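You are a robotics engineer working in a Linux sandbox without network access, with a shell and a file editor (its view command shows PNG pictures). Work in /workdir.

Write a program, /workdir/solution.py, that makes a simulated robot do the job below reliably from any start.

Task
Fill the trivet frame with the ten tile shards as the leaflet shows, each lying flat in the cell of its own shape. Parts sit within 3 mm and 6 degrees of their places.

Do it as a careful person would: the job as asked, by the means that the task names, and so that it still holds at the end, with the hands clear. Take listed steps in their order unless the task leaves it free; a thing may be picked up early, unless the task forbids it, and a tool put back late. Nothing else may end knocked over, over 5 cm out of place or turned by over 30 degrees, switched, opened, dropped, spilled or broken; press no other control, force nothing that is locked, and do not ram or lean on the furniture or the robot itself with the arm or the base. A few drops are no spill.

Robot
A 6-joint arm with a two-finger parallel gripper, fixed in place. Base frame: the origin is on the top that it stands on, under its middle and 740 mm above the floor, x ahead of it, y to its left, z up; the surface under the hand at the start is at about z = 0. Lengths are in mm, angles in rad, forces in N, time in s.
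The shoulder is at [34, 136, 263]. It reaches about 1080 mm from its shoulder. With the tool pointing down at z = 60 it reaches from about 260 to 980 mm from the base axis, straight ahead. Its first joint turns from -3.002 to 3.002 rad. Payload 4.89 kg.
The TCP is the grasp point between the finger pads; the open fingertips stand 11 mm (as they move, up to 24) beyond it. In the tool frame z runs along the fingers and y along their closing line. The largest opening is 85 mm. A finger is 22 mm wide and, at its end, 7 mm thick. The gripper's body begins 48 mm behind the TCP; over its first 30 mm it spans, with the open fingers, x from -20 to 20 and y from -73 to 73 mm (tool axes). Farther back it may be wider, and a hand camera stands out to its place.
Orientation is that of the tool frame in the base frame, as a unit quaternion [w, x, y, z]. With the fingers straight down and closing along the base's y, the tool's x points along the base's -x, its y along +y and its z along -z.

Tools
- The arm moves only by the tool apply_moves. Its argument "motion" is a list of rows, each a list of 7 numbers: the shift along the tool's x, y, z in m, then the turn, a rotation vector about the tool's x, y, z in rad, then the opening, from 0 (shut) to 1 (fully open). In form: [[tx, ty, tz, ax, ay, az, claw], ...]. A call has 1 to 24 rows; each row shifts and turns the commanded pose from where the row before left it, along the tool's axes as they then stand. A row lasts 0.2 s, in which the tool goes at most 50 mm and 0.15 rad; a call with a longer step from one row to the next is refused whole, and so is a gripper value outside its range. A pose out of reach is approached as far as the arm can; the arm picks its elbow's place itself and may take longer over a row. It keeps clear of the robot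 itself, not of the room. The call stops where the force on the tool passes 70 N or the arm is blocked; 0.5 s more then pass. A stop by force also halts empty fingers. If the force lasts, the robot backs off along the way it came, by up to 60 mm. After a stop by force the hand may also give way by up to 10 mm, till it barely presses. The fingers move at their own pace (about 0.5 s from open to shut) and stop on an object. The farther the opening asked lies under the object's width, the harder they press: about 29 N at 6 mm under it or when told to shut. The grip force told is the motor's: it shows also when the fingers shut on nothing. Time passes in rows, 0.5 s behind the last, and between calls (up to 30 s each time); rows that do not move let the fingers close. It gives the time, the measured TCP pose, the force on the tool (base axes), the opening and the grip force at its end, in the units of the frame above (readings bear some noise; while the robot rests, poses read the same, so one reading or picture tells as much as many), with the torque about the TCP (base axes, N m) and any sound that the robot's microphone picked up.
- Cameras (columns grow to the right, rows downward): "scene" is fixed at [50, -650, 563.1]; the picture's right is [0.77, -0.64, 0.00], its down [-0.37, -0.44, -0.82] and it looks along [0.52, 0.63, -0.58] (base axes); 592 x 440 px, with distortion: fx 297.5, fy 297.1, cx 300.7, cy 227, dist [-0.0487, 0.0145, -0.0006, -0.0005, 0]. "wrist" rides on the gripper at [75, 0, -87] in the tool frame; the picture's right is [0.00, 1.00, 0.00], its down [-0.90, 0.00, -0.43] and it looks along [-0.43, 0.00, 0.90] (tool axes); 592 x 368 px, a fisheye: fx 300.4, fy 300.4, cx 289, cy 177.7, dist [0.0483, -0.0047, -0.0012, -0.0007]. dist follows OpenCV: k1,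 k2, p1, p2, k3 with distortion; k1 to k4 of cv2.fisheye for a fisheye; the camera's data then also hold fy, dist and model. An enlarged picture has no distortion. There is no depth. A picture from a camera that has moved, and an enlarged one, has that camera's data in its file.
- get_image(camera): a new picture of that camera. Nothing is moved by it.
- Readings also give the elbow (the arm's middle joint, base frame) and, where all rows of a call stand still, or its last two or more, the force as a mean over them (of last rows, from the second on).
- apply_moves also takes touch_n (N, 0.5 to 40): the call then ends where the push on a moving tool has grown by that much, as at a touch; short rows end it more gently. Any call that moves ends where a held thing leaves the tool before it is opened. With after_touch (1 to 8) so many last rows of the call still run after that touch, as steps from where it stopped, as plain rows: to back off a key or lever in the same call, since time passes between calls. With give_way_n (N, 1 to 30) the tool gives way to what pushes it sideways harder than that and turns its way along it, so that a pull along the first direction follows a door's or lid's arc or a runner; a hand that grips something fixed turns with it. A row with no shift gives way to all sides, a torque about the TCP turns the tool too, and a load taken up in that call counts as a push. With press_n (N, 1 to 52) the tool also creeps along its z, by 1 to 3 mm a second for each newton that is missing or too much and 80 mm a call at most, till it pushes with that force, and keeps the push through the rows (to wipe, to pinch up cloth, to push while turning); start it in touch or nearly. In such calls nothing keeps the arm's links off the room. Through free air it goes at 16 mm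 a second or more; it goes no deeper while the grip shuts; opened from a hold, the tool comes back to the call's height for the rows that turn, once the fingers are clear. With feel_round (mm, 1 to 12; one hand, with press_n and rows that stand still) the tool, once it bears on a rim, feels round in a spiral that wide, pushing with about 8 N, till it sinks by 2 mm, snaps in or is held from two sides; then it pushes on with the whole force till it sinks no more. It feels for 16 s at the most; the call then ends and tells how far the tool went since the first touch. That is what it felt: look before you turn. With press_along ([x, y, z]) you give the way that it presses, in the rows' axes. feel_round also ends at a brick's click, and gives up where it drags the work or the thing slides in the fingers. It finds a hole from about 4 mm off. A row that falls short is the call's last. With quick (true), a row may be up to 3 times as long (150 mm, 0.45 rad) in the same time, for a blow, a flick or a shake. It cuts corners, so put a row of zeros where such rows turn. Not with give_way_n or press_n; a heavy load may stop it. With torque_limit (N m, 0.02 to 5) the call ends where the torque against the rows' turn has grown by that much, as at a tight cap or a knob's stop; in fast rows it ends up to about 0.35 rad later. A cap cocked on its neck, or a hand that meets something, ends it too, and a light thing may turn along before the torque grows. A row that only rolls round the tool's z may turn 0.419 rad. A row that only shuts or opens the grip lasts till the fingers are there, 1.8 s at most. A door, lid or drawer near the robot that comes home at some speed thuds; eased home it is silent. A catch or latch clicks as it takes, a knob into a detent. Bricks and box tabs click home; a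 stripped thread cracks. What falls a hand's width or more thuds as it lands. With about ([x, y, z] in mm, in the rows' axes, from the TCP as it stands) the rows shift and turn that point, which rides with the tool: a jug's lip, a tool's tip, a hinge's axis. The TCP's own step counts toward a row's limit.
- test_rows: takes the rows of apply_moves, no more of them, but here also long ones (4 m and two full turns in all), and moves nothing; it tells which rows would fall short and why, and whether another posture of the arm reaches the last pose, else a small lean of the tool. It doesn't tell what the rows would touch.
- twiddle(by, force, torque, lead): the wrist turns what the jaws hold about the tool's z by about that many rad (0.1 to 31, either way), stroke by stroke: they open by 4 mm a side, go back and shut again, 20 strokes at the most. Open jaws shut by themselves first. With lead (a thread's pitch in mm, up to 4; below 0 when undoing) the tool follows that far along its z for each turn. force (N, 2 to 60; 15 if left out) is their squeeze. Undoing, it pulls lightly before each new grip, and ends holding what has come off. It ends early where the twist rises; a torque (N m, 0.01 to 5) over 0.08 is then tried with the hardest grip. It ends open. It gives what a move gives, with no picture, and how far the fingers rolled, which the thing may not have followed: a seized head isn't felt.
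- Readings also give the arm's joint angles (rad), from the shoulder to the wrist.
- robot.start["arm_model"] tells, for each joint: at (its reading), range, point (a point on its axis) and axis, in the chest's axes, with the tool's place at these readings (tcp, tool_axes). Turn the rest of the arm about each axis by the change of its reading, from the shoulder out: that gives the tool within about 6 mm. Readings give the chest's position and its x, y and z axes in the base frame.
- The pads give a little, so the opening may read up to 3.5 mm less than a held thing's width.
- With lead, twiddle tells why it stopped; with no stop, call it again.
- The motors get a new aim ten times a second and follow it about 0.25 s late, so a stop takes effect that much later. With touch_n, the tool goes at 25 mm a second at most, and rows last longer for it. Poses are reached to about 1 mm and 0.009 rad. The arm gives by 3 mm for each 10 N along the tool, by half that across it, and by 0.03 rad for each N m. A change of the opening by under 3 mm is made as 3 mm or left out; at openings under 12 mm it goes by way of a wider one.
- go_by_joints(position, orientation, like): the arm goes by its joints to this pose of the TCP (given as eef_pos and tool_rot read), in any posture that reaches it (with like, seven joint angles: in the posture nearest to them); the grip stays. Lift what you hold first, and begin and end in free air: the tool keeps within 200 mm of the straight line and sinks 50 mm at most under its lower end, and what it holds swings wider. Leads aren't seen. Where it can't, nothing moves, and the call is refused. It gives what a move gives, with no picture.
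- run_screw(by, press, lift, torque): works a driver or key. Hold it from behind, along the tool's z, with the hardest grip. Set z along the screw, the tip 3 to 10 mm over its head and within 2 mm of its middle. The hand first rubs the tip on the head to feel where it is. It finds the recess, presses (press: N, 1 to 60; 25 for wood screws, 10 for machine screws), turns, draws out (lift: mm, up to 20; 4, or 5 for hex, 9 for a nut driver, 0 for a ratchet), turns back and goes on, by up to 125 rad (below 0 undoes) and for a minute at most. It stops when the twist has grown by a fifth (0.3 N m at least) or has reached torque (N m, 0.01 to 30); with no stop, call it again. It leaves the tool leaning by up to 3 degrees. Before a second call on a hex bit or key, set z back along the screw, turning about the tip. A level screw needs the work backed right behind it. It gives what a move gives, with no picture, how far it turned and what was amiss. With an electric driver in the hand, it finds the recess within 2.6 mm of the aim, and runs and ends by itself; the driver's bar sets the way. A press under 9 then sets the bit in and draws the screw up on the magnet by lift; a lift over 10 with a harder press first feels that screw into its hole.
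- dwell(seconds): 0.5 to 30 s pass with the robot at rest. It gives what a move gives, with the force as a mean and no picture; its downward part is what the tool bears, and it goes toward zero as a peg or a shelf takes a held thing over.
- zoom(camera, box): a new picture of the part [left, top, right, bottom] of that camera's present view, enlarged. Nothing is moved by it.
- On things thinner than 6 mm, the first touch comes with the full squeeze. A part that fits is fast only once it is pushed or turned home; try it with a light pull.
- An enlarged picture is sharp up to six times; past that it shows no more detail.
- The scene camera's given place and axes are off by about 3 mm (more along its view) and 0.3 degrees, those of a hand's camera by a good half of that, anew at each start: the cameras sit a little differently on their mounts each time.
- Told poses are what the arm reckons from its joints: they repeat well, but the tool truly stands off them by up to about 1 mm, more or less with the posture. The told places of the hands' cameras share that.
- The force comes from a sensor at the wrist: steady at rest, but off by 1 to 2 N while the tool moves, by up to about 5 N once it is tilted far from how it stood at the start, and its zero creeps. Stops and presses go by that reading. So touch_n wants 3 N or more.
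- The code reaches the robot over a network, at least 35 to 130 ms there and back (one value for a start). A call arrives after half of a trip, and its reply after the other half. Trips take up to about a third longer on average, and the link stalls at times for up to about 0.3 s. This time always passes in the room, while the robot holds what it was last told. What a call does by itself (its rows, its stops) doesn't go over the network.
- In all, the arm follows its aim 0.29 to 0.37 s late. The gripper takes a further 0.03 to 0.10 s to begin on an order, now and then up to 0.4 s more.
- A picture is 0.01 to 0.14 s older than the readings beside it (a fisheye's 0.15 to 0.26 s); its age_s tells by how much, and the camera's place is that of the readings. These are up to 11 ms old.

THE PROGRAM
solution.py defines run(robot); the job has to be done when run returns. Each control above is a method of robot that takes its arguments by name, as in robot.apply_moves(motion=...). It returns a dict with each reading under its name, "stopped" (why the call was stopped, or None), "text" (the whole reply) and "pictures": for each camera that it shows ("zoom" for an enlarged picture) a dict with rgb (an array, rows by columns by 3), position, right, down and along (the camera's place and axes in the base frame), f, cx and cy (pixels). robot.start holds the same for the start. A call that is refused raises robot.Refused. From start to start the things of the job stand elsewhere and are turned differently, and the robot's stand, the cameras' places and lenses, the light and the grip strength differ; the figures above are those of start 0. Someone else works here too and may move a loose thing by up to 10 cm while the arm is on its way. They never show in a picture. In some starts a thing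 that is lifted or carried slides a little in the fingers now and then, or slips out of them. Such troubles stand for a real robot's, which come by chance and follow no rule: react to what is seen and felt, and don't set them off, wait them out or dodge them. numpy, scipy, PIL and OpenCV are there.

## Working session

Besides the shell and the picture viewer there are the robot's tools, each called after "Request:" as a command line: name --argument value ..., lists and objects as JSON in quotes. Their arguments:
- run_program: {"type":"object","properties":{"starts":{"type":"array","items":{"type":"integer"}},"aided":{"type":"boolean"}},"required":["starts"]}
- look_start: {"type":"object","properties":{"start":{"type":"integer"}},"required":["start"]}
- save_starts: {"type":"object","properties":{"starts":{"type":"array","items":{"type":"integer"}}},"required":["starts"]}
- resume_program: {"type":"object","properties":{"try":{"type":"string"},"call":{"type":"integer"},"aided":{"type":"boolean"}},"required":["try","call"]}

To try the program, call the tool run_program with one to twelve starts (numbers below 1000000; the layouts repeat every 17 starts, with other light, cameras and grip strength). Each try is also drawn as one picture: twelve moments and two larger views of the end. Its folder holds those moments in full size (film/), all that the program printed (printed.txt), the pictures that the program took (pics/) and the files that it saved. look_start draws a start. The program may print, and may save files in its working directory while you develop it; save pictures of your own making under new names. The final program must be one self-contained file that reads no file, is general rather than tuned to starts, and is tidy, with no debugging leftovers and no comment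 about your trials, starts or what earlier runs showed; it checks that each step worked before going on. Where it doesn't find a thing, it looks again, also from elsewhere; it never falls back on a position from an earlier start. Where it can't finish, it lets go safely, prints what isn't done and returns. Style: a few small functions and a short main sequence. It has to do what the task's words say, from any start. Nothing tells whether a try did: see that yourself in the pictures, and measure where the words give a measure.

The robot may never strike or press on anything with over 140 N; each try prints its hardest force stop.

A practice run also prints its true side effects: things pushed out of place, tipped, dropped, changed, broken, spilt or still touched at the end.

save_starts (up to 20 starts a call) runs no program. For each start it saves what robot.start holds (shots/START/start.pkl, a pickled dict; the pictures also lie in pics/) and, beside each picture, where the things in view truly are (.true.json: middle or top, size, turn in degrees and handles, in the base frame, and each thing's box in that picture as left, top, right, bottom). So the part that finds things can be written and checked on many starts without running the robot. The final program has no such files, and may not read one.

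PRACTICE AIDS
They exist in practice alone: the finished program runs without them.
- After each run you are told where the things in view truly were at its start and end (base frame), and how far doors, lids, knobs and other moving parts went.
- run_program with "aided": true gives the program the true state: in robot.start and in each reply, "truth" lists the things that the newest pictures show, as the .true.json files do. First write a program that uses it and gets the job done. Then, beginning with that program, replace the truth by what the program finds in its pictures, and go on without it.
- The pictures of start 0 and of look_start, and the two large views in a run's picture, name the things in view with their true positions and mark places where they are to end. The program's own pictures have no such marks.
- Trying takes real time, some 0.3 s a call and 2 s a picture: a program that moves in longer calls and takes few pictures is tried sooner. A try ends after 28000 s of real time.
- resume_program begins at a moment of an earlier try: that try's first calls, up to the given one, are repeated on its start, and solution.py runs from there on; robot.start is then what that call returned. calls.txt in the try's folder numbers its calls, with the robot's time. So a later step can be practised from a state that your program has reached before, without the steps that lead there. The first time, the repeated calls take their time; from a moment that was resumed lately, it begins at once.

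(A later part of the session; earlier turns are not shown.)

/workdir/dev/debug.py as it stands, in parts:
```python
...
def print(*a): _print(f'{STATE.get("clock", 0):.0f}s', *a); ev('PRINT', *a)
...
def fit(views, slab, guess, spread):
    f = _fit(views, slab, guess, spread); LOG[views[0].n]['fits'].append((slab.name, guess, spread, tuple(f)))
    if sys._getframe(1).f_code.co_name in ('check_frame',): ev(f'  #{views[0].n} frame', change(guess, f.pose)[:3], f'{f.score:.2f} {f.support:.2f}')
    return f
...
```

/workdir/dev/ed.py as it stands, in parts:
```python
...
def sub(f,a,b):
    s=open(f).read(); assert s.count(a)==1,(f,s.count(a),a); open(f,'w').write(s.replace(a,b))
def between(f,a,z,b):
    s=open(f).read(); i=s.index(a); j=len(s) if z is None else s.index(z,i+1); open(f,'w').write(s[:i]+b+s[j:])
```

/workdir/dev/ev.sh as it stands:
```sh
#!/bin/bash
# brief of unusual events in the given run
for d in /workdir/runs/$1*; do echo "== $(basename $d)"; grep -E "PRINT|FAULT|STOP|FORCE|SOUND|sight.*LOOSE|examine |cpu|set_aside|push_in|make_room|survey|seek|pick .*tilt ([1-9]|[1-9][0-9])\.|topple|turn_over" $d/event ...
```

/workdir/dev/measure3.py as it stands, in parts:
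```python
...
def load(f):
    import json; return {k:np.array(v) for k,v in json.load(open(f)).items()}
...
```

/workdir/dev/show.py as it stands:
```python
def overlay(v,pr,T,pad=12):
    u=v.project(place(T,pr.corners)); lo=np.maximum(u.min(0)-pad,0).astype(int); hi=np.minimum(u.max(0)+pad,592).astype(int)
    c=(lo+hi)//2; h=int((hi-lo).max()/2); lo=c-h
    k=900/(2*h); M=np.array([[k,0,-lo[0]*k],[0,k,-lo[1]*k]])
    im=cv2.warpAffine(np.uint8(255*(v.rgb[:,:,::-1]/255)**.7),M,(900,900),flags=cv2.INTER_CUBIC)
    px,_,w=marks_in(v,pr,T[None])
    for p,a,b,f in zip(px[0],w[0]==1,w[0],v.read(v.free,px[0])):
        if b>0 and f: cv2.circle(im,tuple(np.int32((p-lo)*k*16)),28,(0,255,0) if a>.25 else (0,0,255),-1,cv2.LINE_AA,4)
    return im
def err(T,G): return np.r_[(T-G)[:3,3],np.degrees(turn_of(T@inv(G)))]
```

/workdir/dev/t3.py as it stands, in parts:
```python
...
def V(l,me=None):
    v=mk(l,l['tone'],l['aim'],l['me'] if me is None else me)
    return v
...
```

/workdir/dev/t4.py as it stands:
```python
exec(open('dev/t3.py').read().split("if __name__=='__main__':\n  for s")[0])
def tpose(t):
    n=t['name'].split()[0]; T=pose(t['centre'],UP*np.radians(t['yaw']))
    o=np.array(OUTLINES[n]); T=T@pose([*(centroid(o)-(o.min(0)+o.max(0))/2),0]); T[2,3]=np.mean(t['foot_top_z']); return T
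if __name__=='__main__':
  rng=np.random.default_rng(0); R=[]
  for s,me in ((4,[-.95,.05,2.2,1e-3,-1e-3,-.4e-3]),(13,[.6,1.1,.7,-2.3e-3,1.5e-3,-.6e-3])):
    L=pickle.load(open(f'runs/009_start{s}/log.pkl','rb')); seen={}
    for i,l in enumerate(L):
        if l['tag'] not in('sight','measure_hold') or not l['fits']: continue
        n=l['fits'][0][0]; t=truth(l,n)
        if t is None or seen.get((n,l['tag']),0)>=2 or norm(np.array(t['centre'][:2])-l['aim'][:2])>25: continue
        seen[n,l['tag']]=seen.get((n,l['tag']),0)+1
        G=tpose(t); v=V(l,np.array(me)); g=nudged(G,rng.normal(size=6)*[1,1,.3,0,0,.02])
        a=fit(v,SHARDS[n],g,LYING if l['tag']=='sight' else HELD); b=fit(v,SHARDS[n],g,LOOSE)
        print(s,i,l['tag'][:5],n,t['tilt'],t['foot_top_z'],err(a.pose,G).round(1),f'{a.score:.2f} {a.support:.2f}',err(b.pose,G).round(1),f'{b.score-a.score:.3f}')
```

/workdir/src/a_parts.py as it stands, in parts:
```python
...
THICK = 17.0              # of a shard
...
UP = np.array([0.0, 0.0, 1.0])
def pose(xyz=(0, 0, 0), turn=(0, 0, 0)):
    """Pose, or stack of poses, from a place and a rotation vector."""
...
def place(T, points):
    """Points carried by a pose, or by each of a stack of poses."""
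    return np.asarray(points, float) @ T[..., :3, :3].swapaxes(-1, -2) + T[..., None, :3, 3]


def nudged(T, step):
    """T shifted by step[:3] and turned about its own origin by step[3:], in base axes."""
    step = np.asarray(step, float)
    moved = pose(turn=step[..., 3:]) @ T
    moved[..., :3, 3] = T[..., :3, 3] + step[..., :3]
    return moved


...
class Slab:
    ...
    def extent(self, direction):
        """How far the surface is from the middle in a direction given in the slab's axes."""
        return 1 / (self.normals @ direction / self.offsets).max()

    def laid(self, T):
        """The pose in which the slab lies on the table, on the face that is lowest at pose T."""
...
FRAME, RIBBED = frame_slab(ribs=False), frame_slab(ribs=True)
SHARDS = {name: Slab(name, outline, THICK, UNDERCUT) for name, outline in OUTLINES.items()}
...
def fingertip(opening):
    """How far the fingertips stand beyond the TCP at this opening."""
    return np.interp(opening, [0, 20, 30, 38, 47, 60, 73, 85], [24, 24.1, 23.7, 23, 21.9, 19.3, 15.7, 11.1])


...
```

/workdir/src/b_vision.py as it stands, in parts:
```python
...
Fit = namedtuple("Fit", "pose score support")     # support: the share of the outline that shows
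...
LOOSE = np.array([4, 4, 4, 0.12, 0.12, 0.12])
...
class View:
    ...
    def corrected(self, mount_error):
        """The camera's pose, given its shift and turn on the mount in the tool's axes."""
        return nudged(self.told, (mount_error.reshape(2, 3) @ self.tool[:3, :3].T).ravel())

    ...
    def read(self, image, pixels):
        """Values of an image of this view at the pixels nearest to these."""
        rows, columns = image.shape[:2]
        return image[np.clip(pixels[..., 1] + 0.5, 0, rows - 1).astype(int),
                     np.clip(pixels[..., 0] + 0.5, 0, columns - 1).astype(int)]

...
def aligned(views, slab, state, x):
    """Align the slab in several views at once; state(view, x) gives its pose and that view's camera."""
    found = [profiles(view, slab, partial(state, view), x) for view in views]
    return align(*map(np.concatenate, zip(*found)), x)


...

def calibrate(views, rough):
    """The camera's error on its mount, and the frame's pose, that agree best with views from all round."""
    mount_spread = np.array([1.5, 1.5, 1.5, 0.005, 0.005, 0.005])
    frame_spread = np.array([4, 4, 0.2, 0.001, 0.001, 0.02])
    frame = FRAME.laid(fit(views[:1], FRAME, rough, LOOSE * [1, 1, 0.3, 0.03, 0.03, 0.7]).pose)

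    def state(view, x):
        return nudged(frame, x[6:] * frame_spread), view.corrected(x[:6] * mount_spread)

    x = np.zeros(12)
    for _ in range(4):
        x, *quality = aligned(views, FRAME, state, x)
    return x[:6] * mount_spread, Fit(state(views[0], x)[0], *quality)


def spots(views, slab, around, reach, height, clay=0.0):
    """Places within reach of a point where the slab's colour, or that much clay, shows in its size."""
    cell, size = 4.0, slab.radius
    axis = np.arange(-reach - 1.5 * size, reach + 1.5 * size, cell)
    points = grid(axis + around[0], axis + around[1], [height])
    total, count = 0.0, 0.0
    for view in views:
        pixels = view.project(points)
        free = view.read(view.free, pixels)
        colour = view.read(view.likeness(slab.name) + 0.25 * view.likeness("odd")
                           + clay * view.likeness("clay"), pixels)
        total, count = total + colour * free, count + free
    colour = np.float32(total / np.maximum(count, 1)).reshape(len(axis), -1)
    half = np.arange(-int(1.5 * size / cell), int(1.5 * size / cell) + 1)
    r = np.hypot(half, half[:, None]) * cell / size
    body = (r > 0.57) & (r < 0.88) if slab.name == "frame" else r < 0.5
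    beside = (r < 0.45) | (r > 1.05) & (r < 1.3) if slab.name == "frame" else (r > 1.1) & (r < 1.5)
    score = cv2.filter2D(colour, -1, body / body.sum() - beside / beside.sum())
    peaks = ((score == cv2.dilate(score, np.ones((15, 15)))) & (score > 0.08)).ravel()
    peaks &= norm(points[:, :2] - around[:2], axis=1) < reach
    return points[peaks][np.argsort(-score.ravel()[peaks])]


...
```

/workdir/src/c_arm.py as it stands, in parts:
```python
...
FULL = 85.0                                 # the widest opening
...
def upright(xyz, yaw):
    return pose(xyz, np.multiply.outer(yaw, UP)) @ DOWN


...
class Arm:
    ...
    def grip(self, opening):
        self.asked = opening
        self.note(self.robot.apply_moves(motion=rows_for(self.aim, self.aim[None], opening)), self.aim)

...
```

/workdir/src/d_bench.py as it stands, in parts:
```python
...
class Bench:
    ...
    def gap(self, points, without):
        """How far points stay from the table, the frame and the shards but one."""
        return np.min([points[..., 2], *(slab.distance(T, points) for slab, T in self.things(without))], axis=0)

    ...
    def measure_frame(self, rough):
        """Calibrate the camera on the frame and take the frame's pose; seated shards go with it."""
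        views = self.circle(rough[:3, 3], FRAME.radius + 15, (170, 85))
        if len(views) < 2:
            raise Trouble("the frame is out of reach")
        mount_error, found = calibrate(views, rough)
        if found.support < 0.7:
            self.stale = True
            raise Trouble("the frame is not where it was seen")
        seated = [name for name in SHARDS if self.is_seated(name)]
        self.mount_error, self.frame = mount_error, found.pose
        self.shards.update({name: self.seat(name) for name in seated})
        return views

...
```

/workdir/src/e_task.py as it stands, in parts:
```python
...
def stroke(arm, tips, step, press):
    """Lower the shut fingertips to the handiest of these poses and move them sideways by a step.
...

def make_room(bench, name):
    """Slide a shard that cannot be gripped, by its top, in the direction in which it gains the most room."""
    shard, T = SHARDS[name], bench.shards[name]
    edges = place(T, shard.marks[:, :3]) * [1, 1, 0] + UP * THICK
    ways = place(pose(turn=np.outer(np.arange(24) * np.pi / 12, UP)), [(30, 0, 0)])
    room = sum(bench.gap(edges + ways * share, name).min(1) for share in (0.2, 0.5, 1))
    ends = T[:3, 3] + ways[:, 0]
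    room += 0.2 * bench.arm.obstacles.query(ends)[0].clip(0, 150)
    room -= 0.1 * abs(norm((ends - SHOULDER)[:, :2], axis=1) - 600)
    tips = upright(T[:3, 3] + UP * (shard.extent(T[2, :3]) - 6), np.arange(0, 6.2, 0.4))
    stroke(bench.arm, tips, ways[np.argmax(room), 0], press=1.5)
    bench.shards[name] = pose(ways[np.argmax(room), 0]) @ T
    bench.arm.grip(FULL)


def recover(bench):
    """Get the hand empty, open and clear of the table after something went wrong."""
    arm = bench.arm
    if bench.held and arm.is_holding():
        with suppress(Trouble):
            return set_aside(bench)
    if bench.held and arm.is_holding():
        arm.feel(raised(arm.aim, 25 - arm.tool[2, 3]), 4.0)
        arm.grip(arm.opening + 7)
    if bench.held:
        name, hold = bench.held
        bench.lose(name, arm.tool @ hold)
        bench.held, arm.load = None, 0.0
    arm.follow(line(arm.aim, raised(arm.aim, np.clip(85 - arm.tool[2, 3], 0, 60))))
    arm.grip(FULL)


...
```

```bash
cd /workdir && cat dev/t3.py | head -40; cat dev/ed.py; ls runs | tr '\n' ' '; grep -h "mount" runs/01[0-5]*/events.txt | sed 's/.*mount//; s/leaflet.*//' | sort | uniq | head -60
```

```text
exec(open('dev/t1.py').read().split("if __name__")[0]); exec(open('dev/show.py').read())
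def V(l,me=None):
    v=mk(l,l['tone'],l['aim'],l['me'] if me is None else me)
    return v
def truth(l,name):
    for t in (l['truth']['things'] if isinstance(l['truth'],dict) else l['truth']):
        if t['name'].split()[0]==name: return t
if __name__=='__main__':
  for s in (4,13):
    L=pickle.load(open(f'runs/009_start{s}/log.pkl','rb'))
    C=[l for l in L if l['tag']=='circle']
    print(s,len(L),len(C),truth(C[0],'trivet'))
    for k in range(0,min(len(C),12),4):
        vs=[V(l,np.zeros(6)) for l in C[k:k+4]]
        f0=Fit(*C[0]['fits'][0][3]); 
        T0=pose([*f0.pose[:2,3],11],UP*np.radians(yaw(f0.pose)))
        me,f=calibrate(vs,T0)
        print(k,f0.pose[:3,3],'->',f.pose[:3,3],np.degrees(turn_of(f.pose)),me*[1,1,1,1e3,1e3,1e3],f.score,f.support)
A,B,C,D,T=[f'/workdir/src/{x}.py' for x in('a_parts','b_vision','c_arm','d_bench','e_task')]
def sub(f,a,b):
    s=open(f).read(); assert s.count(a)==1,(f,s.count(a),a); open(f,'w').write(s.replace(a,b))
def between(f,a,z,b):
    s=open(f).read(); i=s.index(a); j=len(s) if z is None else s.index(z,i+1); open(f,'w').write(s[:i]+b+s[j:])
002_start0 003_start2 004_start2 006_start1 006_start10 006_start12 006_start14 006_start16 006_start2 006_start21 006_start25 006_start28 006_start30 006_start6 006_start9 007_start2 008_start13 008_start4 009_start13 009_start4 010_start13 010_start4 011_start1 011_start12 011_start14 011_start16 011_start5 011_start6 012_start102 012_start109 012_start207 012_start321 013_start103 013_start110 013_start209 013_start326 013_start34 013_start410 013_start417 015_start110 015_start115 015_start209 015_start316 015_start507 015_start511  [ 0.3  0.2 -1.   2.4  2.4 -0.1] 
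 [ 0.4 -0.4 -0.7  0.7 -0.2  0.1] 
 [ 0.5  1.1  0.8 -2.5  1.6 -1.1] 
 [ 0.6 -0.3 -0.9 -0.6 -2.6  0.1] 
 [ 0.7  0.1 -1.5 -0.7 -0.3 -0.4] 
 [ 1.2  0.2 -1.8 -0.3 -0.6 -0.8] 
 [ 1.2 -0.2 -3.9  0.3  1.2  0. ] 
 [ 1.3  0.3 -0.7 -1.   0.8 -0.1] 
 [ 1.5  1.4 -4.4 -0.9 -1.8 -0.4] 
 [ 1.5 -0.3 -0.6 -1.1  3.2  1. ] 
 [ 1.6  0.6 -1.7  0.2  1.6  0.2] 
 [ 1.6  0.8 -1.9  1.1  1.6 -0.9] 
 [ 1.7  0.5 -1.7  0.5  0.9 -0.2] 
 [ 2.5  0.5 -4.1 -0.8  1.5 -0.2] 
 [-0.1 -0.4  0.2  0.8  0.3 -0.5] 
 [-0.2  0.1  1.2  1.5 -1.9  0.5] 
 [-0.2 -0.2 -2.5 -0.7 -3.2  0.4] 
 [-0.4  1.  -1.3 -2.1 -0.8 -1.4] 
 [-0.7  0.3 -0.6  0.1 -0.8 -0.8] 
 [-0.7  0.5 -0.6  0.9 -0.7 -0.5] 
 [-0.7  1.5 -1.5 -2.5 -1.3 -1.6] 
 [-0.9  0.5  1.2 -0.1 -1.4 -0.7] 
 [-0.9 -0.7  1.5  2.  -3.1  0.5] 
 [-1.  -0.2  2.1  0.7 -1.1 -0.4] 
 [-1.1  0.9  1.2  1.5 -1.1 -0.3] 
 [-1.2  0.6  1.   0.5 -0.5 -1.1] 
 [-1.2 -0.9  1.4  2.3 -2.9  0.6] 
 [-1.8 -0.4  2.1  0.   2.1 -0.5] 
```

```bash
cd /workdir && cat dev/t1.py | head -30; cat > dev/t18.py <<'E'
# calibration robustness: all circle groups from measure_frame in logs
exec(open('dev/t4.py').read().split("if __name__=='__main__':\n  rng")[0])
import glob, time
def groups(L):
    G=[];cur=[]
    for l in L:
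        if l['tag']=='circle' and (not cur or norm(cur[0]['aim']-l['aim'])<1e-6): cur.append(l)
        else:
            if cur: G.append(cur)
            cur=[l] if l['tag']=='circle' else []
    if cur: G.append(cur)
    return [g for g in G if g[0]['fits'] and g[0]['fits'][0][0]=='frame']
def calib2(views, rough, z0, ms):
    fs=np.array([4, 4, 0.2, 0.001, 0.001, 0.02])
    def state(view,x): return nudged(rough,x[6:]*fs), view.told@pose(x[:3]*ms[:3],x[3:6]*ms[3:])
    x=np.zeros(12); x[2]=z0/ms[2]
    for _ in range(4): x,*q=aligned(views,FRAME,state,x)
    return x[:6]*ms, state(views[0],x)[0], q
if __name__=='__main__':
  np.set_printoptions(precision=1,suppress=True,linewidth=200)
  for d in sys.argv[1:]:
    L=pickle.load(open(f'runs/{d}/log.pkl','rb'))
    for g in groups(L):
        vs=[V(l,np.zeros(6)) for l in g]; T=FRAME.laid(g[0]['fits'][0][3][0]); t=time.time()
        print(d,len(g),'t',round(g[0]['clock']))
        for z0 in (-4,0,4):
            me,F,q=calib2(vs,T,z0,np.array([1,1,3.,.003,.003,.002]))
            print('    ',z0,me*[1,1,1,1e3,1e3,1e3],F[:3,3],f'{q[0]:.3f} {q[1]:.2f}')
E
python3 dev/t18.py 015_start316 015_start115 015_start110
```

```text
import sys,time,glob,pickle,json
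exec(open('src/a_parts.py').read()+open('src/b_vision.py').read())
sys.path.insert(0,'dev'); from sheet import sheet
np.set_printoptions(precision=2,suppress=True,linewidth=170)
def things(s):
    T={}
    for f in glob.glob(f'shots/{s%17}/pics/*.true.json')+glob.glob(f'shots/{s%17+17}/pics/*.true.json'):
        for t in json.load(open(f))['things']: T[t['name'].split()[0]]=t
    return T
def mk(l,tone=None,aim=None,me=np.zeros(6)):
    T=np.eye(4); T[:3,:3]=l['R']; T[:3,3]=l['p']; p=l['pic']
    if aim is None: aim=p['position']-p['along']*p['position'][2]/p['along'][2]
    return View(p,T,l['opening'],me,tone,aim)
def draw(v,items=()):
    im=v.rgb[:,:,::-1].astype(np.uint8).copy(); cv2.drawContours(im,cv2.findContours(v.free,1,1)[0],-1,(255,0,255),1)
    for pr,T in items:
        for a,b in zip(pr.corners[:4],np.roll(pr.corners[:4],1,0)):
            u=np.int32(v.project(place(T,[a,b]))*16); cv2.line(im,tuple(u[0]),tuple(u[1]),(0,255,0),1,cv2.LINE_AA,4)
    return im
def yaw(T): return np.degrees(np.arctan2(T[1,0],T[0,0]))
if __name__=='__main__':
  ims=[draw(mk(l)) for l in pickle.load(open('runs/004_start2/log.pkl','rb')) if l['tag']=='fingers'][:5:2]
  for f in sorted(glob.glob('runs/006_*/log.pkl')):
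    s=int(f.split('start')[1].split('/')[0]); L=pickle.load(open(f,'rb'))[1:]; T=things(s); t0=time.time()
    v0=mk(L[0]); V=[v0]+[mk(l,v0.table_tone) for l in L[1:]]
    sp=spots(V[:1],FRAME,v0.camera[:3,3],600,RIM)
    c=[best_turn(v0,FRAME,pose([*p[:2],RIM/2]),12) for p in sp[:3]]; sc=match(v0,FRAME,np.array(c),0.8); F=c[np.argmax(sc)]
    F,sup=refine(v0,FRAME,F,[5,5,1,.003,.003,.05])
    lf,ls=find_leaflet(V,F[:3,3])
    tl=T.get('leaflet',dict(centre=[0,0],yaw=0))
015_start316 8 t 27
     -4 [ 0.3 -0.5 -5.   1.1  1.4  0.1] [ 512.8 -329.7   11. ] 0.566 0.99
     0 [ 0.5 -0.5 -5.   1.2  0.8 -0.1] [ 512.7 -329.7   11. ] 0.566 0.99
     4 [ 0.4 -0.4 -5.   1.4  1.  -0.3] [ 512.8 -329.7   11. ] 0.566 0.99
015_start316 8 t 772
     -4 [ 0.5 -0.3 -5.3  1.5  0.7  0.3] [ 512.6 -329.7   11. ] 0.544 0.99
     0 [ 0.6 -0.4 -5.3  1.3  0.5  0.2] [ 512.6 -329.7   11. ] 0.544 0.99
     4 [ 0.5 -0.4 -5.2  1.1  0.9 -0. ] [ 512.6 -329.7   11. ] 0.544 0.99
015_start115 8 t 25
     -4 [-0.3 -0.1 -0.9 -0.3 -1.  -0.5] [ 575.9 -257.6   11. ] 0.597 1.00
     0 [-0.3 -0.1 -0.9 -0.3 -0.7  0.3] [ 575.9 -257.6   11. ] 0.597 1.00
     4 [-0.3  0.  -0.9 -0.  -0.6 -0.1] [ 575.9 -257.6   11. ] 0.597 1.00
015_start115 8 t 180
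     -4 [-0.3 -0.2 -0.8 -0.8 -0.8 -0.2] [ 575.9 -257.6   11. ] 0.596 1.00
     0 [-0.2 -0.1 -0.8 -0.3 -0.9 -0.1] [ 575.9 -257.6   11. ] 0.596 1.00
     4 [-0.3 -0.1 -0.8 -0.5 -0.5 -0.3] [ 575.8 -257.6   11. ] 0.594 1.00
015_start115 8 t 289
     -4 [-0.4 -0.2 -0.8 -0.6 -0.1 -0. ] [ 575.7 -257.6   11. ] 0.593 1.00
     0 [-0.4 -0.1 -0.9 -0.3 -0.3 -0.1] [ 575.7 -257.6   11. ] 0.594 1.00
     4 [-0.3 -0.  -0.8 -0.2 -0.5 -0.1] [ 575.7 -257.6   11. ] 0.594 1.00
015_start115 8 t 416
     -4 [-0.2 -0.1 -0.9 -0.5 -0.9  0. ] [ 575.7 -257.6   11. ] 0.602 1.00
     0 [-0.3 -0.1 -0.9 -0.8 -0.5 -0. ] [ 575.7 -257.6   11. ] 0.602 1.00
     4 [-0.3 -0.1 -0.9 -0.6 -0.8 -0.3] [ 575.7 -257.6   11. ] 0.602 1.00
015_start115 8 t 596
     -4 [-0.3  0.  -1.   0.  -0.6  0.2] [ 575.7 -257.6   11. ] 0.585 1.00
     0 [-0.4 -0.1 -0.9 -0.3 -0.5  0.4] [ 575.7 -257.6   11. ] 0.585 1.00
     4 [-0.4  0.  -1.   0.  -0.4 -0.1] [ 575.7 -257.6   11. ] 0.585 1.00
015_start115 8 t 729
     -4 [-0.3 -0.1 -1.  -0.8 -0.8  0.2] [ 575.7 -257.5   11. ] 0.587 1.00
     0 [-0.3 -0.1 -1.  -0.8 -0.8 -0.1] [ 575.7 -257.5   11. ] 0.587 1.00
     4 [-0.3 -0.1 -1.  -0.5 -0.7 -0.3] [ 575.7 -257.5   11. ] 0.587 1.00
015_start115 8 t 866
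     -4 [-0.5 -0.1 -1.  -0.4  0.1  0.2] [ 575.8 -257.6   11. ] 0.582 0.99
     0 [-0.3 -0.1 -1.  -0.4 -0.5 -0.1] [ 575.8 -257.6   11. ] 0.582 0.99
     4 [-0.3 -0.1 -1.  -0.7 -0.6 -0.2] [ 575.7 -257.7   11. ] 0.582 0.99
015_start115 8 t 888
     -4 [-0.4  0.1 -1.2 -0.2 -0.2 -0.2] [ 575.7 -257.6   11. ] 0.574 0.99
     0 [-0.4  0.  -1.1 -0.3 -0.5 -0.1] [ 575.8 -257.6   11. ] 0.574 0.99
     4 [-0.4 -0.  -1.2 -0.5 -0.4  0.1] [ 575.8 -257.6   11. ] 0.573 0.99
015_start110 8 t 27
     -4 [ 0.3 -0.3 -2.3 -0.9  0.5  0.1] [ 356.3 -585.1   11. ] 0.592 0.99
     0 [ 0.2 -0.3 -2.2 -0.8  0.5  0.2] [ 356.4 -585.1   11. ] 0.592 0.99
     4 [ 0.2 -0.2 -2.3 -0.6  0.9  0.1] [ 356.3 -585.1   11. ] 0.592 0.99
015_start110 8 t 182
     -4 [ 0.3  0.  -2.4  0.3  0.1 -0. ] [ 356.3 -585.1   11. ] 0.584 0.99
     0 [ 0.3  0.1 -2.5  0.5  0.2  0.3] [ 356.3 -585.1   11. ] 0.584 0.99
     4 [ 0.3  0.  -2.4  0.2  0.2 -0.1] [ 356.3 -585.1   11. ] 0.584 0.99
015_start110 8 t 331
     -4 [ 0.2 -0.1 -2.3 -0.3  0.8  0.4] [ 356.2 -585.2   11. ] 0.572 0.99
     0 [ 0.3 -0.1 -2.4  0.   0.8  0.4] [ 356.2 -585.2   11. ] 0.572 0.99
     4 [ 0.3 -0.  -2.3  0.2  0.9  0.2] [ 356.2 -585.2   11. ] 0.572 0.99
015_start110 8 t 423
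     -4 [ 0.2 -0.1 -2.3 -0.2  0.6  0.5] [ 356.4 -585.1   11. ] 0.582 0.99
     0 [ 0.3 -0.1 -2.4 -0.4  0.4  0.2] [ 356.4 -585.1   11. ] 0.582 0.99
     4 [ 0.4 -0.1 -2.3 -0.3  0.3  0.2] [ 356.4 -585.1   11. ] 0.582 0.99
015_start110 8 t 561
     -4 [ 0.2  0.1 -2.4  0.5  0.5 -0.1] [ 356.3 -585.    11. ] 0.577 0.99
     0 [ 0.3 -0.1 -2.4  0.   0.3 -0.1] [ 356.3 -585.    11. ] 0.577 0.99
     4 [ 0.2 -0.1 -2.4 -0.1  0.7 -0.1] [ 356.3 -585.    11. ] 0.578 0.99
015_start110 8 t 660
     -4 [ 0.1 -0.3 -2.3 -0.7  0.8  0.5] [ 356.3 -585.1   11. ] 0.577 0.99
     0 [ 0.1 -0.2 -2.4 -0.4  0.7  0.3] [ 356.3 -585.1   11. ] 0.577 0.99
     4 [ 0.1 -0.2 -2.3 -0.3  1.1  0.5] [ 356.3 -585.1   11. ] 0.577 0.99
015_start110 8 t 820
     -4 [ 0.3 -0.2 -2.4 -0.8  0.4  0.1] [ 356.2 -585.2   11. ] 0.560 0.98
     0 [ 0.3 -0.2 -2.4 -0.7  0.4  0. ] [ 356.3 -585.1   11. ] 0.561 0.98
     4 [ 0.2 -0.2 -2.4 -1.   0.8 -0.1] [ 356.2 -585.1   11. ] 0.560 0.98
015_start110 8 t 934
     -4 [ 0.3 -0.  -2.4 -0.6  0.3  0.4] [ 356.4 -585.1   11. ] 0.555 0.98
     0 [ 0.3  0.  -2.5 -0.5  0.5  0. ] [ 356.4 -585.1   11. ] 0.555 0.99
     4 [ 0.3  0.1 -2.5  0.1  0.5 -0.2] [ 356.4 -585.1   11. ] 0.555 0.99
```

```bash
cd /workdir && cat > dev/t19.py <<'E'
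exec(open('dev/t18.py').read().split("if __name__=='__main__':\n  np.set")[0])
np.set_printoptions(precision=1,suppress=True,linewidth=200)
for d in sys.argv[1:]:
    try: L=pickle.load(open(f'{d}/log.pkl','rb'))
    except Exception as e: continue
    G=groups(L); R=[]
    for g in G[:1]+G[1:][-1:]:
        vs=[V(l,np.zeros(6)) for l in g]; T=FRAME.laid(g[0]['fits'][0][3][0])
        for z0 in (-6,0,6):
            me,F,q=calib2(vs,T,z0,np.array([1,1,3.,.003,.003,.002])); R.append(np.r_[me*[1,1,1,1e3,1e3,1e3],q])
    R=np.array(R)
    if len(R): print(d[5:],len(G),np.median(R,0)[:6],'ptp',np.ptp(R,axis=0)[:3],'z',R[:,2],'%.2f %.2f'%tuple(R[:,6:].min(0)),flush=True)
E
(python3 dev/t19.py runs/010* runs/011* runs/012* > /tmp/a.txt 2>&1 &) ; python3 dev/t19.py runs/013* runs/015_start[25]* > /tmp/b.txt 2>&1; sleep 60; cat /tmp/a.txt /tmp/b.txt
```

```text
010_start13 2 [ 1.1 -0.7  0.4  1.7  2.3  0.2] ptp [0.2 0.2 0.4] z [0.5 0.5 0.6 0.2 0.3 0.2] 0.54 0.99
010_start4 2 [-0.   0.1  2.4 -0.2 -0.6 -0.1] ptp [0.1 0.1 0.2] z [2.5 2.5 2.5 2.4 2.3 2.3] 0.58 0.99
011_start1 2 [-0.9  0.7  1.7 -1.9 -2.2 -0.2] ptp [0.1 0.2 0.5] z [1.9 1.9 1.9 1.4 1.6 1.6] 0.56 0.99
011_start12 2 [-0.3  0.1  0.2  0.1 -0.8 -0.2] ptp [0.2 0.2 0.2] z [0.2 0.1 0.1 0.3 0.3 0.4] 0.54 0.99
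011_start14 2 [-0.1 -1.2 -1.4  2.5  0.2  0.2] ptp [0.2 0.4 0.1] z [-1.4 -1.3 -1.4 -1.4 -1.3 -1.3] 0.55 0.99
011_start16 2 [-0.1  0.3 -1.1 -1.3 -0.2  0. ] ptp [0.1 0.4 0.1] z [-1.  -1.1 -1.  -1.1 -1.1 -1.1] 0.51 0.98
011_start5 2 [-0.8  0.5  1.8 -1.7 -1.9 -0.2] ptp [0.2 0.3 0.2] z [1.9 1.8 1.9 1.7 1.7 1.6] 0.57 0.98
011_start6 2 [ 1.   0.7 -1.4 -1.6  2.4  0. ] ptp [0.1 0.3 0.6] z [-1.1 -1.2 -1.1 -1.6 -1.7 -1.6] 0.55 1.00
012_start102 3 [ 0.4 -0.7 -1.3  1.1  0.3 -0. ] ptp [0.4 0.2 0.1] z [-1.3 -1.3 -1.3 -1.3 -1.2 -1.3] 0.56 0.98
012_start109 3 [-0.2  0.5  2.7  0.8 -0.6 -0.1] ptp [0.1 0.4 0.1] z [2.7 2.8 2.7 2.8 2.7 2.7] 0.55 0.99
012_start207 3 [ 0.1 -0.  -1.7 -0.4  0.5  0.2] ptp [0.3 0.1 0.1] z [-1.7 -1.7 -1.7 -1.7 -1.7 -1.7] 0.54 0.84
012_start321 3 [ 1.1  0.6 -4.8 -1.7  1.6 -0.1] ptp [0.1 0.1 0.2] z [-4.8 -4.8 -4.8 -4.9 -4.9 -4.9] 0.57 0.99
013_start103 5 [-0.1  1.3 -2.4 -3.   0.6  0. ] ptp [0.1 0.1 0.2] z [-2.2 -2.3 -2.4 -2.5 -2.4 -2.4] 0.59 1.00
013_start209 1 [ 0.4  0.8 -0.2 -1.3 -0.2 -0. ] ptp [0.2 0.1 0.1] z [-0.3 -0.2 -0.1] 0.67 1.00
013_start326 2 [ 1.7  1.1 -1.2 -1.6  2.4 -0.1] ptp [0.4 0.1 0.3] z [-1.1 -1.1 -1.1 -1.3 -1.2 -1.3] 0.53 0.99
013_start34 2 [-0.2  0.4 -4.3  0.3 -0.4 -0.1] ptp [0.1 0.1 0.1] z [-4.2 -4.3 -4.2 -4.3 -4.3 -4.3] 0.54 0.97
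013_start410 2 [-0.1 -0.   1.1 -0.8 -0.8 -0.3] ptp [0.1 0.2 0.1] z [1.2 1.1 1.2 1.1 1.1 1.1] 0.60 0.99
013_start417 2 [-0.   0.  -1.   1.6 -1.2 -0.2] ptp [0.2 0.1 0.2] z [-1.1 -1.1 -1.  -0.9 -1.  -0.9] 0.62 1.00
015_start209 2 [ 0.3  0.8 -0.3 -0.9 -0.2 -0.1] ptp [0.3 0.1 0.3] z [-0.2 -0.2 -0.2 -0.4 -0.4 -0.4] 0.65 1.00
015_start507 4 [ 0.5  0.3  1.4 -1.2  0.3 -0.2] ptp [0.1 0.1 0.4] z [1.6 1.6 1.6 1.3 1.3 1.3] 0.58 0.99
015_start511 4 [ 0.5 -0.6 -2.4  1.6  0.  -0.2] ptp [0.2 0.2 0.3] z [-2.2 -2.2 -2.2 -2.5 -2.5 -2.5] 0.55 0.98
```

```bash
cd /workdir && grep -E "pick (white|black|orange)|set_aside|stroke|make_room" runs/015_start511/events.txt runs/015_start507/events.txt | cut -c1-200; grep -A3 "stroke" runs/015_start507/events.txt | cut -c1-200 | sed -n 5,16p; dev/ev.sh 015_start11 150 70
```

```text
runs/015_start511/events.txt:   78 set_aside [ 332.8 -501.1   77.5] 34.3
runs/015_start511/events.txt:  173 make_room white [  43.3 -289.4   74.6] 85.3
runs/015_start511/events.txt:  173 stroke [  34.8 -272.2   11. ] [ -0. -30.   0.]
runs/015_start511/events.txt:  180 pick white [  45.  -289.    29.1] yaw -58.4 tilt 30.0 T0[0, 17] w 28 o 40
runs/015_start511/events.txt:  189 set_aside [  45.2 -289.1   74.3] 27.3
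runs/015_start511/events.txt:  206 pick white [ 134.2 -371.5   35.3] yaw -67.2 tilt 0.0 T0[0, 17] w 28 o 40
runs/015_start511/events.txt:  288 make_room black [  75.9 -478.2   80.5] 85.3
runs/015_start511/events.txt:  288 stroke [  67.9 -475.9   11. ] [ -0. -30.   0.]
runs/015_start511/events.txt:  294 pick black [  75.9 -476.3   34.9] yaw -3.6 tilt 0.0 T0[0, 17] w 33 o 45
runs/015_start511/events.txt:  378 set_aside [ 437.1 -492.4   76.5] 35.6
runs/015_start511/events.txt:  544 make_room orange [ 265.9 -163.5   74.8] 85.3
runs/015_start511/events.txt:  544 stroke [ 269.6 -164.8   11. ] [ 21.2 -21.2   0. ]
runs/015_start511/events.txt:  550 pick orange [ 270.  -164.2   30.1] yaw -50.9 tilt 20.0 T0[0, 17] w 38 o 50
runs/015_start511/events.txt:  557 set_aside [ 269.8 -164.    75.3] 38.5
runs/015_start511/events.txt:  573 pick orange [ 307.6 -278.6   34.5] yaw -44.9 tilt 0.0 T0[0, 17] w 38 o 50
runs/015_start507/events.txt:   77 set_aside [ 383.8 -575.9   78.6] 34.5
runs/015_start507/events.txt:  163 make_room white [ 543.  -670.7   80.3] 84.8
runs/015_start507/events.txt:  163 stroke [ 549.2 -677.    11. ] [-15.  26.   0.]
runs/015_start507/events.txt:  180 pick white [ 526.8 -648.1   35.3] yaw -26.4 tilt 0.0 T0[0, 17] w 28 o 40
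runs/015_start507/events.txt:  262 make_room black [ 183.7 -551.5   81.3] 85.2
runs/015_start507/events.txt:  262 stroke [ 177.9 -557.    11. ] [ 26. -15.   0.]
runs/015_start507/events.txt:  278 pick black [ 209.4 -569.2   34.9] yaw -151.4 tilt 0.0 T0[0, 17] w 33 o 45
runs/015_start507/events.txt:  419 set_aside [ 386.4 -439.2   77.2] 35.6
runs/015_start507/events.txt:  525 make_room orange [ 454.8 -872.4   75.5] 85.2
runs/015_start507/events.txt:  525 stroke [ 450.4 -890.4   11. ] [-15.  26.   0.]
runs/015_start507/events.txt:  531 pick orange [ 455.8 -875.    29.4] yaw -105.5 tilt 20.0 T0[0, 17] w 44 o 56
runs/015_start507/events.txt:  537 set_aside [ 455.4 -875.3   74.9] 44.5
runs/015_start507/events.txt:  553 pick orange [ 408.6 -747.9   34.5] yaw -179.2 tilt 0.0 T0[0, 17] w 38 o 50
--
  262 stroke [ 177.9 -557.    11. ] [ 26. -15.   0.]
  276   #52 sight black [ 202.2 -572.7    8.5] yaw -154.2 tilt 0.0 d [-1.7 -0.7  0. ] [ 0.   0.  -0.1] near 0.60 far 0.63 sup 0.88  T0[0, 17]
  278   #53 sight black [ 202.3 -573.     8.5] yaw -154.2 tilt 0.0 d [ 0.2 -0.3  0. ] [ 0. -0.  0.] near 0.61 far 0.65 sup 0.94  T0[0, 17]
  278 pick black [ 209.4 -569.2   34.9] yaw -151.4 tilt 0.0 T0[0, 17] w 33 o 45
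--
  525 stroke [ 450.4 -890.4   11. ] [-15.  26.   0.]
  525 PRINT orange shard: there is no free way
  525 recover [ 454.8 -872.4   75.5] 85.2
  531   #101 sight orange [ 450.7 -889.8    8.5] yaw -170.6 tilt 0.0 d [0.3 0.6 0. ] [ 0. -0.  0.] near 0.66 far 0.66 sup 1.00  T0[0, 17]
== 015_start110
    0 survey [-186.2 -753.5  249.2] 85.2
   82 pick white [ 160.  -266.2   30.9] yaw 146.4 tilt 20.0 T0[0, 17] w 28 o 54
   89 set_aside [ 159.8 -266.1   75.7] 27.2
  118 FAULT white [ 3.7 -0.5  0.   0.   0.   3.4]
  128   #25 sight white [ 416.7 -534.    28.9] yaw -3.4 tilt 6.1 d [3.3 0.8 4.5] [-0.6 -6.1  2.2] near 0.37 far 0.57 sup 1.00 LOOSE T6[16, 39]
  128 examine white [ 407.6 -534.   102.1] 85.2
  161 push_in white [ 408.6 -534.   101.7] 85.2
  198   #39 sight white [ 413.  -533.7   25.7] yaw -3.5 tilt 15.0 d [-0.4  1.2  1.3] [14.8  2.   1.7] near 0.44 far 0.52 sup 0.94 LOOSE T0[16, 33]
  198 examine white [ 356.8 -584.8  106.4] 85.2
  237 pick purple [ 313.1 -886.5   31.1] yaw 140.0 tilt 10.0 T0[0, 17] w 39 o 51
  243 set_aside [ 313.3 -887.3   75.8] 39.3
  268 FAULT purple [ 3.7  3.1  0.   0.   0.  -1.6]
  278   #52 sight purple [ 358.3 -529.7   30.8] yaw -7.5 tilt 0.4 d [4.7 3.  6.3] [ 0.4  0.  -1.9] near 0.31 far 0.49 sup 0.80 LOOSE T0[22, 39]
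  278 examine purple [ 349.5 -529.1  101.5] 85.2
  310 push_in purple [ 348.9 -529.   100.4] 85.2
  367 FAULT red [-1.   3.5  0.   0.   0.  -0.5]
  378   #71 sight red [ 305.4 -523.    28.8] yaw -6.1 tilt 19.7 d [-1.5  1.2  4.4] [18.7 -6.4  0.3] near 0.34 far 0.51 sup 1.00 LOOSE T21[11, 43]
  378 examine red [ 297.6 -517.8  101.6] 85.2
  411 push_in red [ 297.1 -518.3  101.6] 85.2
  439 examine red [ 356.4 -584.5  106. ] 85.2
  489 FAULT black [-5.2 -1.5  0.   0.   0.  -3.4]
  499   #95 sight black [ 389.8 -602.4   27.9] yaw -9.6 tilt 6.4 d [-7.6 -0.1  3.4] [-5.8  2.5 -3.8] near 0.32 far 0.56 sup 0.96 LOOSE T10[16, 44]
  499 examine black [ 383.1 -602.8  102. ] 85.2
  533 push_in black [ 383.4 -602.9  104. ] 85.2
  592 FAULT yellow [ 1.5 -5.4  0.   0.   0.  -0.2]
  603   #114 sight yellow [ 334.7 -586.    31.3] yaw -5.8 tilt 10.9 d [ 0.1 -5.   6.9] [-6.7 -8.5 -0.6] near 0.29 far 0.55 sup 1.00 LOOSE T10[15, 45]
  603 examine yellow [ 334.7 -592.7  101.6] 85.2
  637 push_in yellow [ 334.4 -592.3  101.7] 85.2
  676   #128 sight yellow [ 335.9 -582.4   28.6] yaw -5.3 tilt 2.0 d [ 1.3 -1.3  4.1] [-0.3 -2.   0.4] near 0.43 far 0.51 sup 0.76 LOOSE T0[16, 33]
  676 examine yellow [ 356.6 -585.2  105.8] 85.2
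  725 FAULT grey [ 5.4 -2.7  0.   0.   0.   3.6]
  756 FAULT pink [ 4.  -2.4  0.   0.   0.  -0.6]
  767   #145 sight pink [ 413.8 -647.2   29.5] yaw -6.3 tilt 7.0 d [ 4.6 -2.6  5. ] [-1.4 -6.9 -0.7] near 0.36 far 0.56 sup 0.96 LOOSE T8[16, 40]
  767 examine pink [ 421.6 -646.6  102.2] 84.8
  800 push_in pink [ 421.4 -646.7  103.4] 84.8
  836   #159 sight pink [ 408.9 -644.4   26.8] yaw -3.9 tilt 0.5 d [-0.2  0.2  2.3] [0.4 0.2 1.7] near 0.49 far 0.58 sup 0.96 LOOSE T0[16, 33]
  836 examine pink [ 356.4 -584.8  105.2] 84.8
  890 FAULT orange [ 1.9 -6.1  0.   0.   0.   3.7]
  922 FAULT blue [ 0.1  3.6  0.   0.   0.  -6. ]
  951 PRINT All ten shards lie in their cells.
  951 cpu 190 real 1187 calls 360 pics 185
== 015_start115
    0 survey [ 589.5 -170.7  341.4] 85.1
   65 FAULT green [-1.5 -4.5  0.   0.   0.  -2. ]
  121 FAULT purple [-3.9  0.5  0.   0.   0.  -1.3]
  132   #27 sight purple [ 581.1 -309.5   29.2] yaw 176.7 tilt 8.0 d [-1.5  0.1  4.7] [ 0.5  8.  -2. ] near 0.35 far 0.55 sup 0.98 LOOSE T8[16, 40]
  132 examine purple [ 586.8 -307.6  100.9] 85.1
  168 push_in purple [ 586.1 -307.5  101.1] 85.1
  221 FAULT red [-3.9 -0.3  0.   0.   0.  -1.5]
  232   #46 sight red [ 625.4 -315.1   28.4] yaw 177.9 tilt 8.4 d [-4.1 -0.4  3.9] [-2.   8.2 -0.5] near 0.38 far 0.57 sup 1.00 LOOSE T9[15, 40]
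  232 examine red [ 636.2 -316.3  101.7] 85.1
  268 push_in red [ 636.9 -316.   101.5] 85.1
  324 FAULT black [-0.  -5.4  0.   0.   0.  -1.8]
  358 FAULT yellow [ 5.4 -0.6  0.   0.   0.  -2.4]
  368   #72 sight yellow [ 602.7 -260.9   29.9] yaw 175.8 tilt 8.2 d [ 5.  -0.9  5.4] [ 0.4 -8.2 -2.7] near 0.30 far 0.60 sup 0.98 LOOSE T9[15, 40]
  368 examine yellow [ 605.3 -250.6  100.6] 84.8
  404 push_in yellow [ 605.6 -250.8  100.8] 84.8
  456 FAULT grey [-5.9  1.8  0.   0.   0.   1.3]
  489 STOP stopped in row 5: the held thing left the tool [493.3, -209.2, 78.4] 26.5 [-0.4, -1.1, 0.2]
  489 PRINT pink shard: stopped in row 5: the held thing left the tool
  491 seek pink [ 493.1 -209.4   85. ] 84.8
  493 examine pink [ 500.9 -208.5  219.9] 84.8
  536 FAULT pink [ 3.5 -0.5  0.   0.   0.  -0.1]
  547   #106 sight pink [ 521.6 -202.2   29.8] yaw 179.0 tilt 9.0 d [3.1 0.  5.3] [-5.1 -7.4  0. ] near 0.36 far 0.53 sup 0.98 LOOSE T9[16, 42]
  547 examine pink [ 504.8 -202.2  101.5] 85.1
  582 push_in pink [ 504.1 -202.5  101.9] 85.1
  615 examine pink [ 576.1 -257.9  106.5] 85.1
  671 FAULT orange [-2.  -3.   0.   0.   0.   1.2]
  682   #130 sight orange [ 564.2 -209.2   28.3] yaw 179.2 tilt 9.8 d [-2.1 -1.8  3.8] [-9.7  1.4  0.7] near 0.31 far 0.50 sup 1.00 LOOSE T9[16, 40]
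  682 examine orange [ 555.3 -208.5  101.3] 85.1
  717 push_in orange [ 554.7 -209.1  101.4] 85.1
  747 examine orange [ 575.7 -257.5  106.4] 85.1
  798 FAULT blue [-0.9  5.   0.   0.   0.   1. ]
  809   #154 sight blue [ 624.  -203.    28.2] yaw -178.4 tilt 9.6 d [0.6 3.6 3.8] [ 9.5 -0.8  3. ] near 0.32 far 0.59 sup 1.00 LOOSE T9[16, 40]
  809 examine blue [ 631.2 -199.8  102.5] 85.1
  843 push_in blue [ 631.3 -199.6  101.9] 85.1
  907 PRINT All ten shards lie in their cells.
  907 cpu 183 real 1128 calls 318 pics 177
```

```bash
cd /workdir && python3 - <<'E'
exec(open('dev/ed.py').read())
between(B,"def calibrate(","def spots(",'''def calibrate(views, rough, mount):
    """The camera's error on its mount, and the frame's pose, that agree best with views from all round."""
    mount_spread = np.array([(1, 1, 3), (0.003, 0.003, 0.002)])       # in the camera's axes: most along its view
    frame_spread = np.array([4, 4, 0.2, 0.001, 0.001, 0.02])
    frame = FRAME.laid(fit(views[:1], FRAME, rough, LOOSE * [1, 1, 0.3, 0.03, 0.03, 0.7]).pose)

    def mount_error(x):
        return (x[:6].reshape(2, 3) * mount_spread @ mount[:3, :3].T).ravel()

    def state(view, x):
        return nudged(frame, x[6:] * frame_spread), view.corrected(mount_error(x))

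    x = np.zeros(12)
    for _ in range(4):
        x, *quality = aligned(views, FRAME, state, x)
    return mount_error(x), Fit(state(views[0], x)[0], *quality)


''')
sub(D,"calibrate(views, rough)","calibrate(views, rough, self.mount)")
between(T,"def make_room(","def recover(",'''def make_room(bench, name):
    """Slide a shard that cannot be gripped, by its top, to where it and the hand gain the most room."""
    def room(step):
        return (sum(bench.gap(edges + step * share, name).min() for share in (0.2, 0.5, 1))
                + bench.arm.room(pose(step + UP * fingertip(0)) @ tips).max())

    shard, T = SHARDS[name], bench.shards[name]
    edges = place(T, shard.marks[:, :3]) * [1, 1, 0] + UP * THICK
    tips = upright(T[:3, 3] + UP * (shard.extent(T[2, :3]) - 6), np.arange(16) * np.pi / 8)
    step = max(place(pose(turn=np.outer(np.arange(24) * np.pi / 12, UP)), [(30, 0, 0)])[:, 0], key=room)
    stroke(bench.arm, tips, step, press=1.5)
    bench.shards[name] = pose(step) @ T
    bench.arm.grip(FULL)


''')
E
cat > dev/t20.py <<'E'
exec(open('dev/t18.py').read().split("if __name__=='__main__':\n  np.set")[0])
np.set_printoptions(precision=1,suppress=True,linewidth=200)
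M=np.eye(4); M[:3,:3]=np.array([[0,1,0],[-.902,0,-.431],[-.431,0,.902]]).T
for d in sys.argv[1:]:
    try: L=pickle.load(open(f'{d}/log.pkl','rb'))
    except Exception as e: continue
    G=groups(L); R=[]
    for g in G[:1]+G[1:][-1:]:
        vs=[V(l,np.zeros(6)) for l in g]; T=g[0]['fits'][0][1]
        me,f=calibrate(vs,T,M); R.append(np.r_[(me.reshape(2,3)@M[:3,:3]).ravel()*[1,1,1,1e3,1e3,1e3],f.pose[:2,3]]); print(d[5:],R[-1],'%.3f %.2f'%f[1:],flush=True)
print([ (l['R'].T@l['pic']['along']).round(2).tolist() for l in g[:3]])
E
(python3 dev/t20.py runs/011* runs/012_start321 > /tmp/a.txt 2>&1 &) ; python3 dev/t20.py runs/013_start34 runs/013_start326 runs/015_start[235]* > /tmp/b.txt 2>&1; sleep 10; cat /tmp/a.txt /tmp/b.txt
```

```text
011_start1 [  -1.     0.7    1.9   -1.9   -2.1   -0.1  378.5 -477.5] 0.585 0.99
011_start1 [  -1.     0.7    1.5   -2.1   -2.     0.   378.9 -476.1] 0.561 1.00
011_start12 [  -0.4    0.1    0.1    0.5   -0.5   -0.1  378.4 -579.2] 0.596 1.00
011_start12 [  -0.2    0.1    0.2    0.1   -0.8   -0.1  378.2 -579.2] 0.544 0.99
011_start14 [  -0.1   -1.2   -1.4    2.6    0.3   -0.1  361.4 -528.7] 0.566 1.00
011_start14 [  -0.3   -1.2   -1.3    1.9    0.8   -0.   361.4 -528.9] 0.546 0.99
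011_start16 [ -0.1   0.1  -1.1  -1.7  -0.1  -0.1 462.7  61.2] 0.548 0.99
011_start16 [  0.    0.4  -1.1  -1.3  -0.6  -0.3 462.8  61.2] 0.514 0.98
011_start5 [  -0.7    0.4    1.9   -2.1   -1.7   -0.4  453.1 -200.2] 0.577 1.00
011_start5 [  -0.8    0.6    1.6   -1.7   -1.6   -0.4  453.  -200.3] 0.570 0.98
011_start6 [   1.     0.6   -1.1   -1.7    2.2    0.2  523.6 -307.3] 0.585 1.00
011_start6 [   0.9    0.8   -1.6   -1.9    2.    -0.1  523.6 -307.2] 0.553 1.00
012_start321 [   1.3    0.7   -4.8   -1.8    1.5   -0.1  572.7 -274.9] 0.582 0.99
012_start321 [   1.     0.6   -4.9   -1.5    1.6   -0.1  572.5 -274.8] 0.569 0.99
[[-0.43, -0.0, 0.9], [-0.43, -0.0, 0.9], [-0.43, 0.0, 0.9]]
013_start34 [  -0.2    0.2   -4.2   -0.1   -0.3   -0.1  621.3 -118.5] 0.566 0.99
013_start34 [  -0.1    0.4   -4.3    0.2   -0.7    0.2  621.2 -118.6] 0.537 0.97
013_start326 [   1.5    1.    -1.1   -2.     2.8   -0.2  414.7 -260.1] 0.553 1.00
013_start326 [   1.8    1.1   -1.3   -1.2    2.2   -0.3  414.7 -260. ] 0.525 0.99
015_start209 [   0.2    0.9   -0.2   -0.8    0.1   -0.4  454.4 -199.8] 0.654 1.00
015_start209 [   0.3    0.9   -0.4   -0.8    0.    -0.   454.4 -200.2] 0.650 1.00
015_start316 [   0.4   -0.3   -5.     1.8    1.3    0.1  512.7 -329.7] 0.566 0.99
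015_start316 [   0.4   -0.3   -5.3    1.6    1.2   -0.2  512.6 -329.6] 0.544 0.99
015_start507 [   0.5    0.2    1.6   -1.6    0.2   -0.1  362.4 -529.8] 0.591 1.00
015_start507 [   0.5    0.3    1.3   -1.     0.2   -0.1  406.8 -459.3] 0.576 0.99
015_start511 [   0.5   -0.6   -2.2    1.6    0.1   -0.3  380.1 -476.5] 0.586 1.00
015_start511 [   0.5   -0.4   -2.5    1.9    0.2   -0.   423.6 -493.4] 0.547 0.98
[[-0.43, 0.0, 0.9], [-0.43, 0.0, 0.9], [-0.43, -0.0, 0.9]]
```

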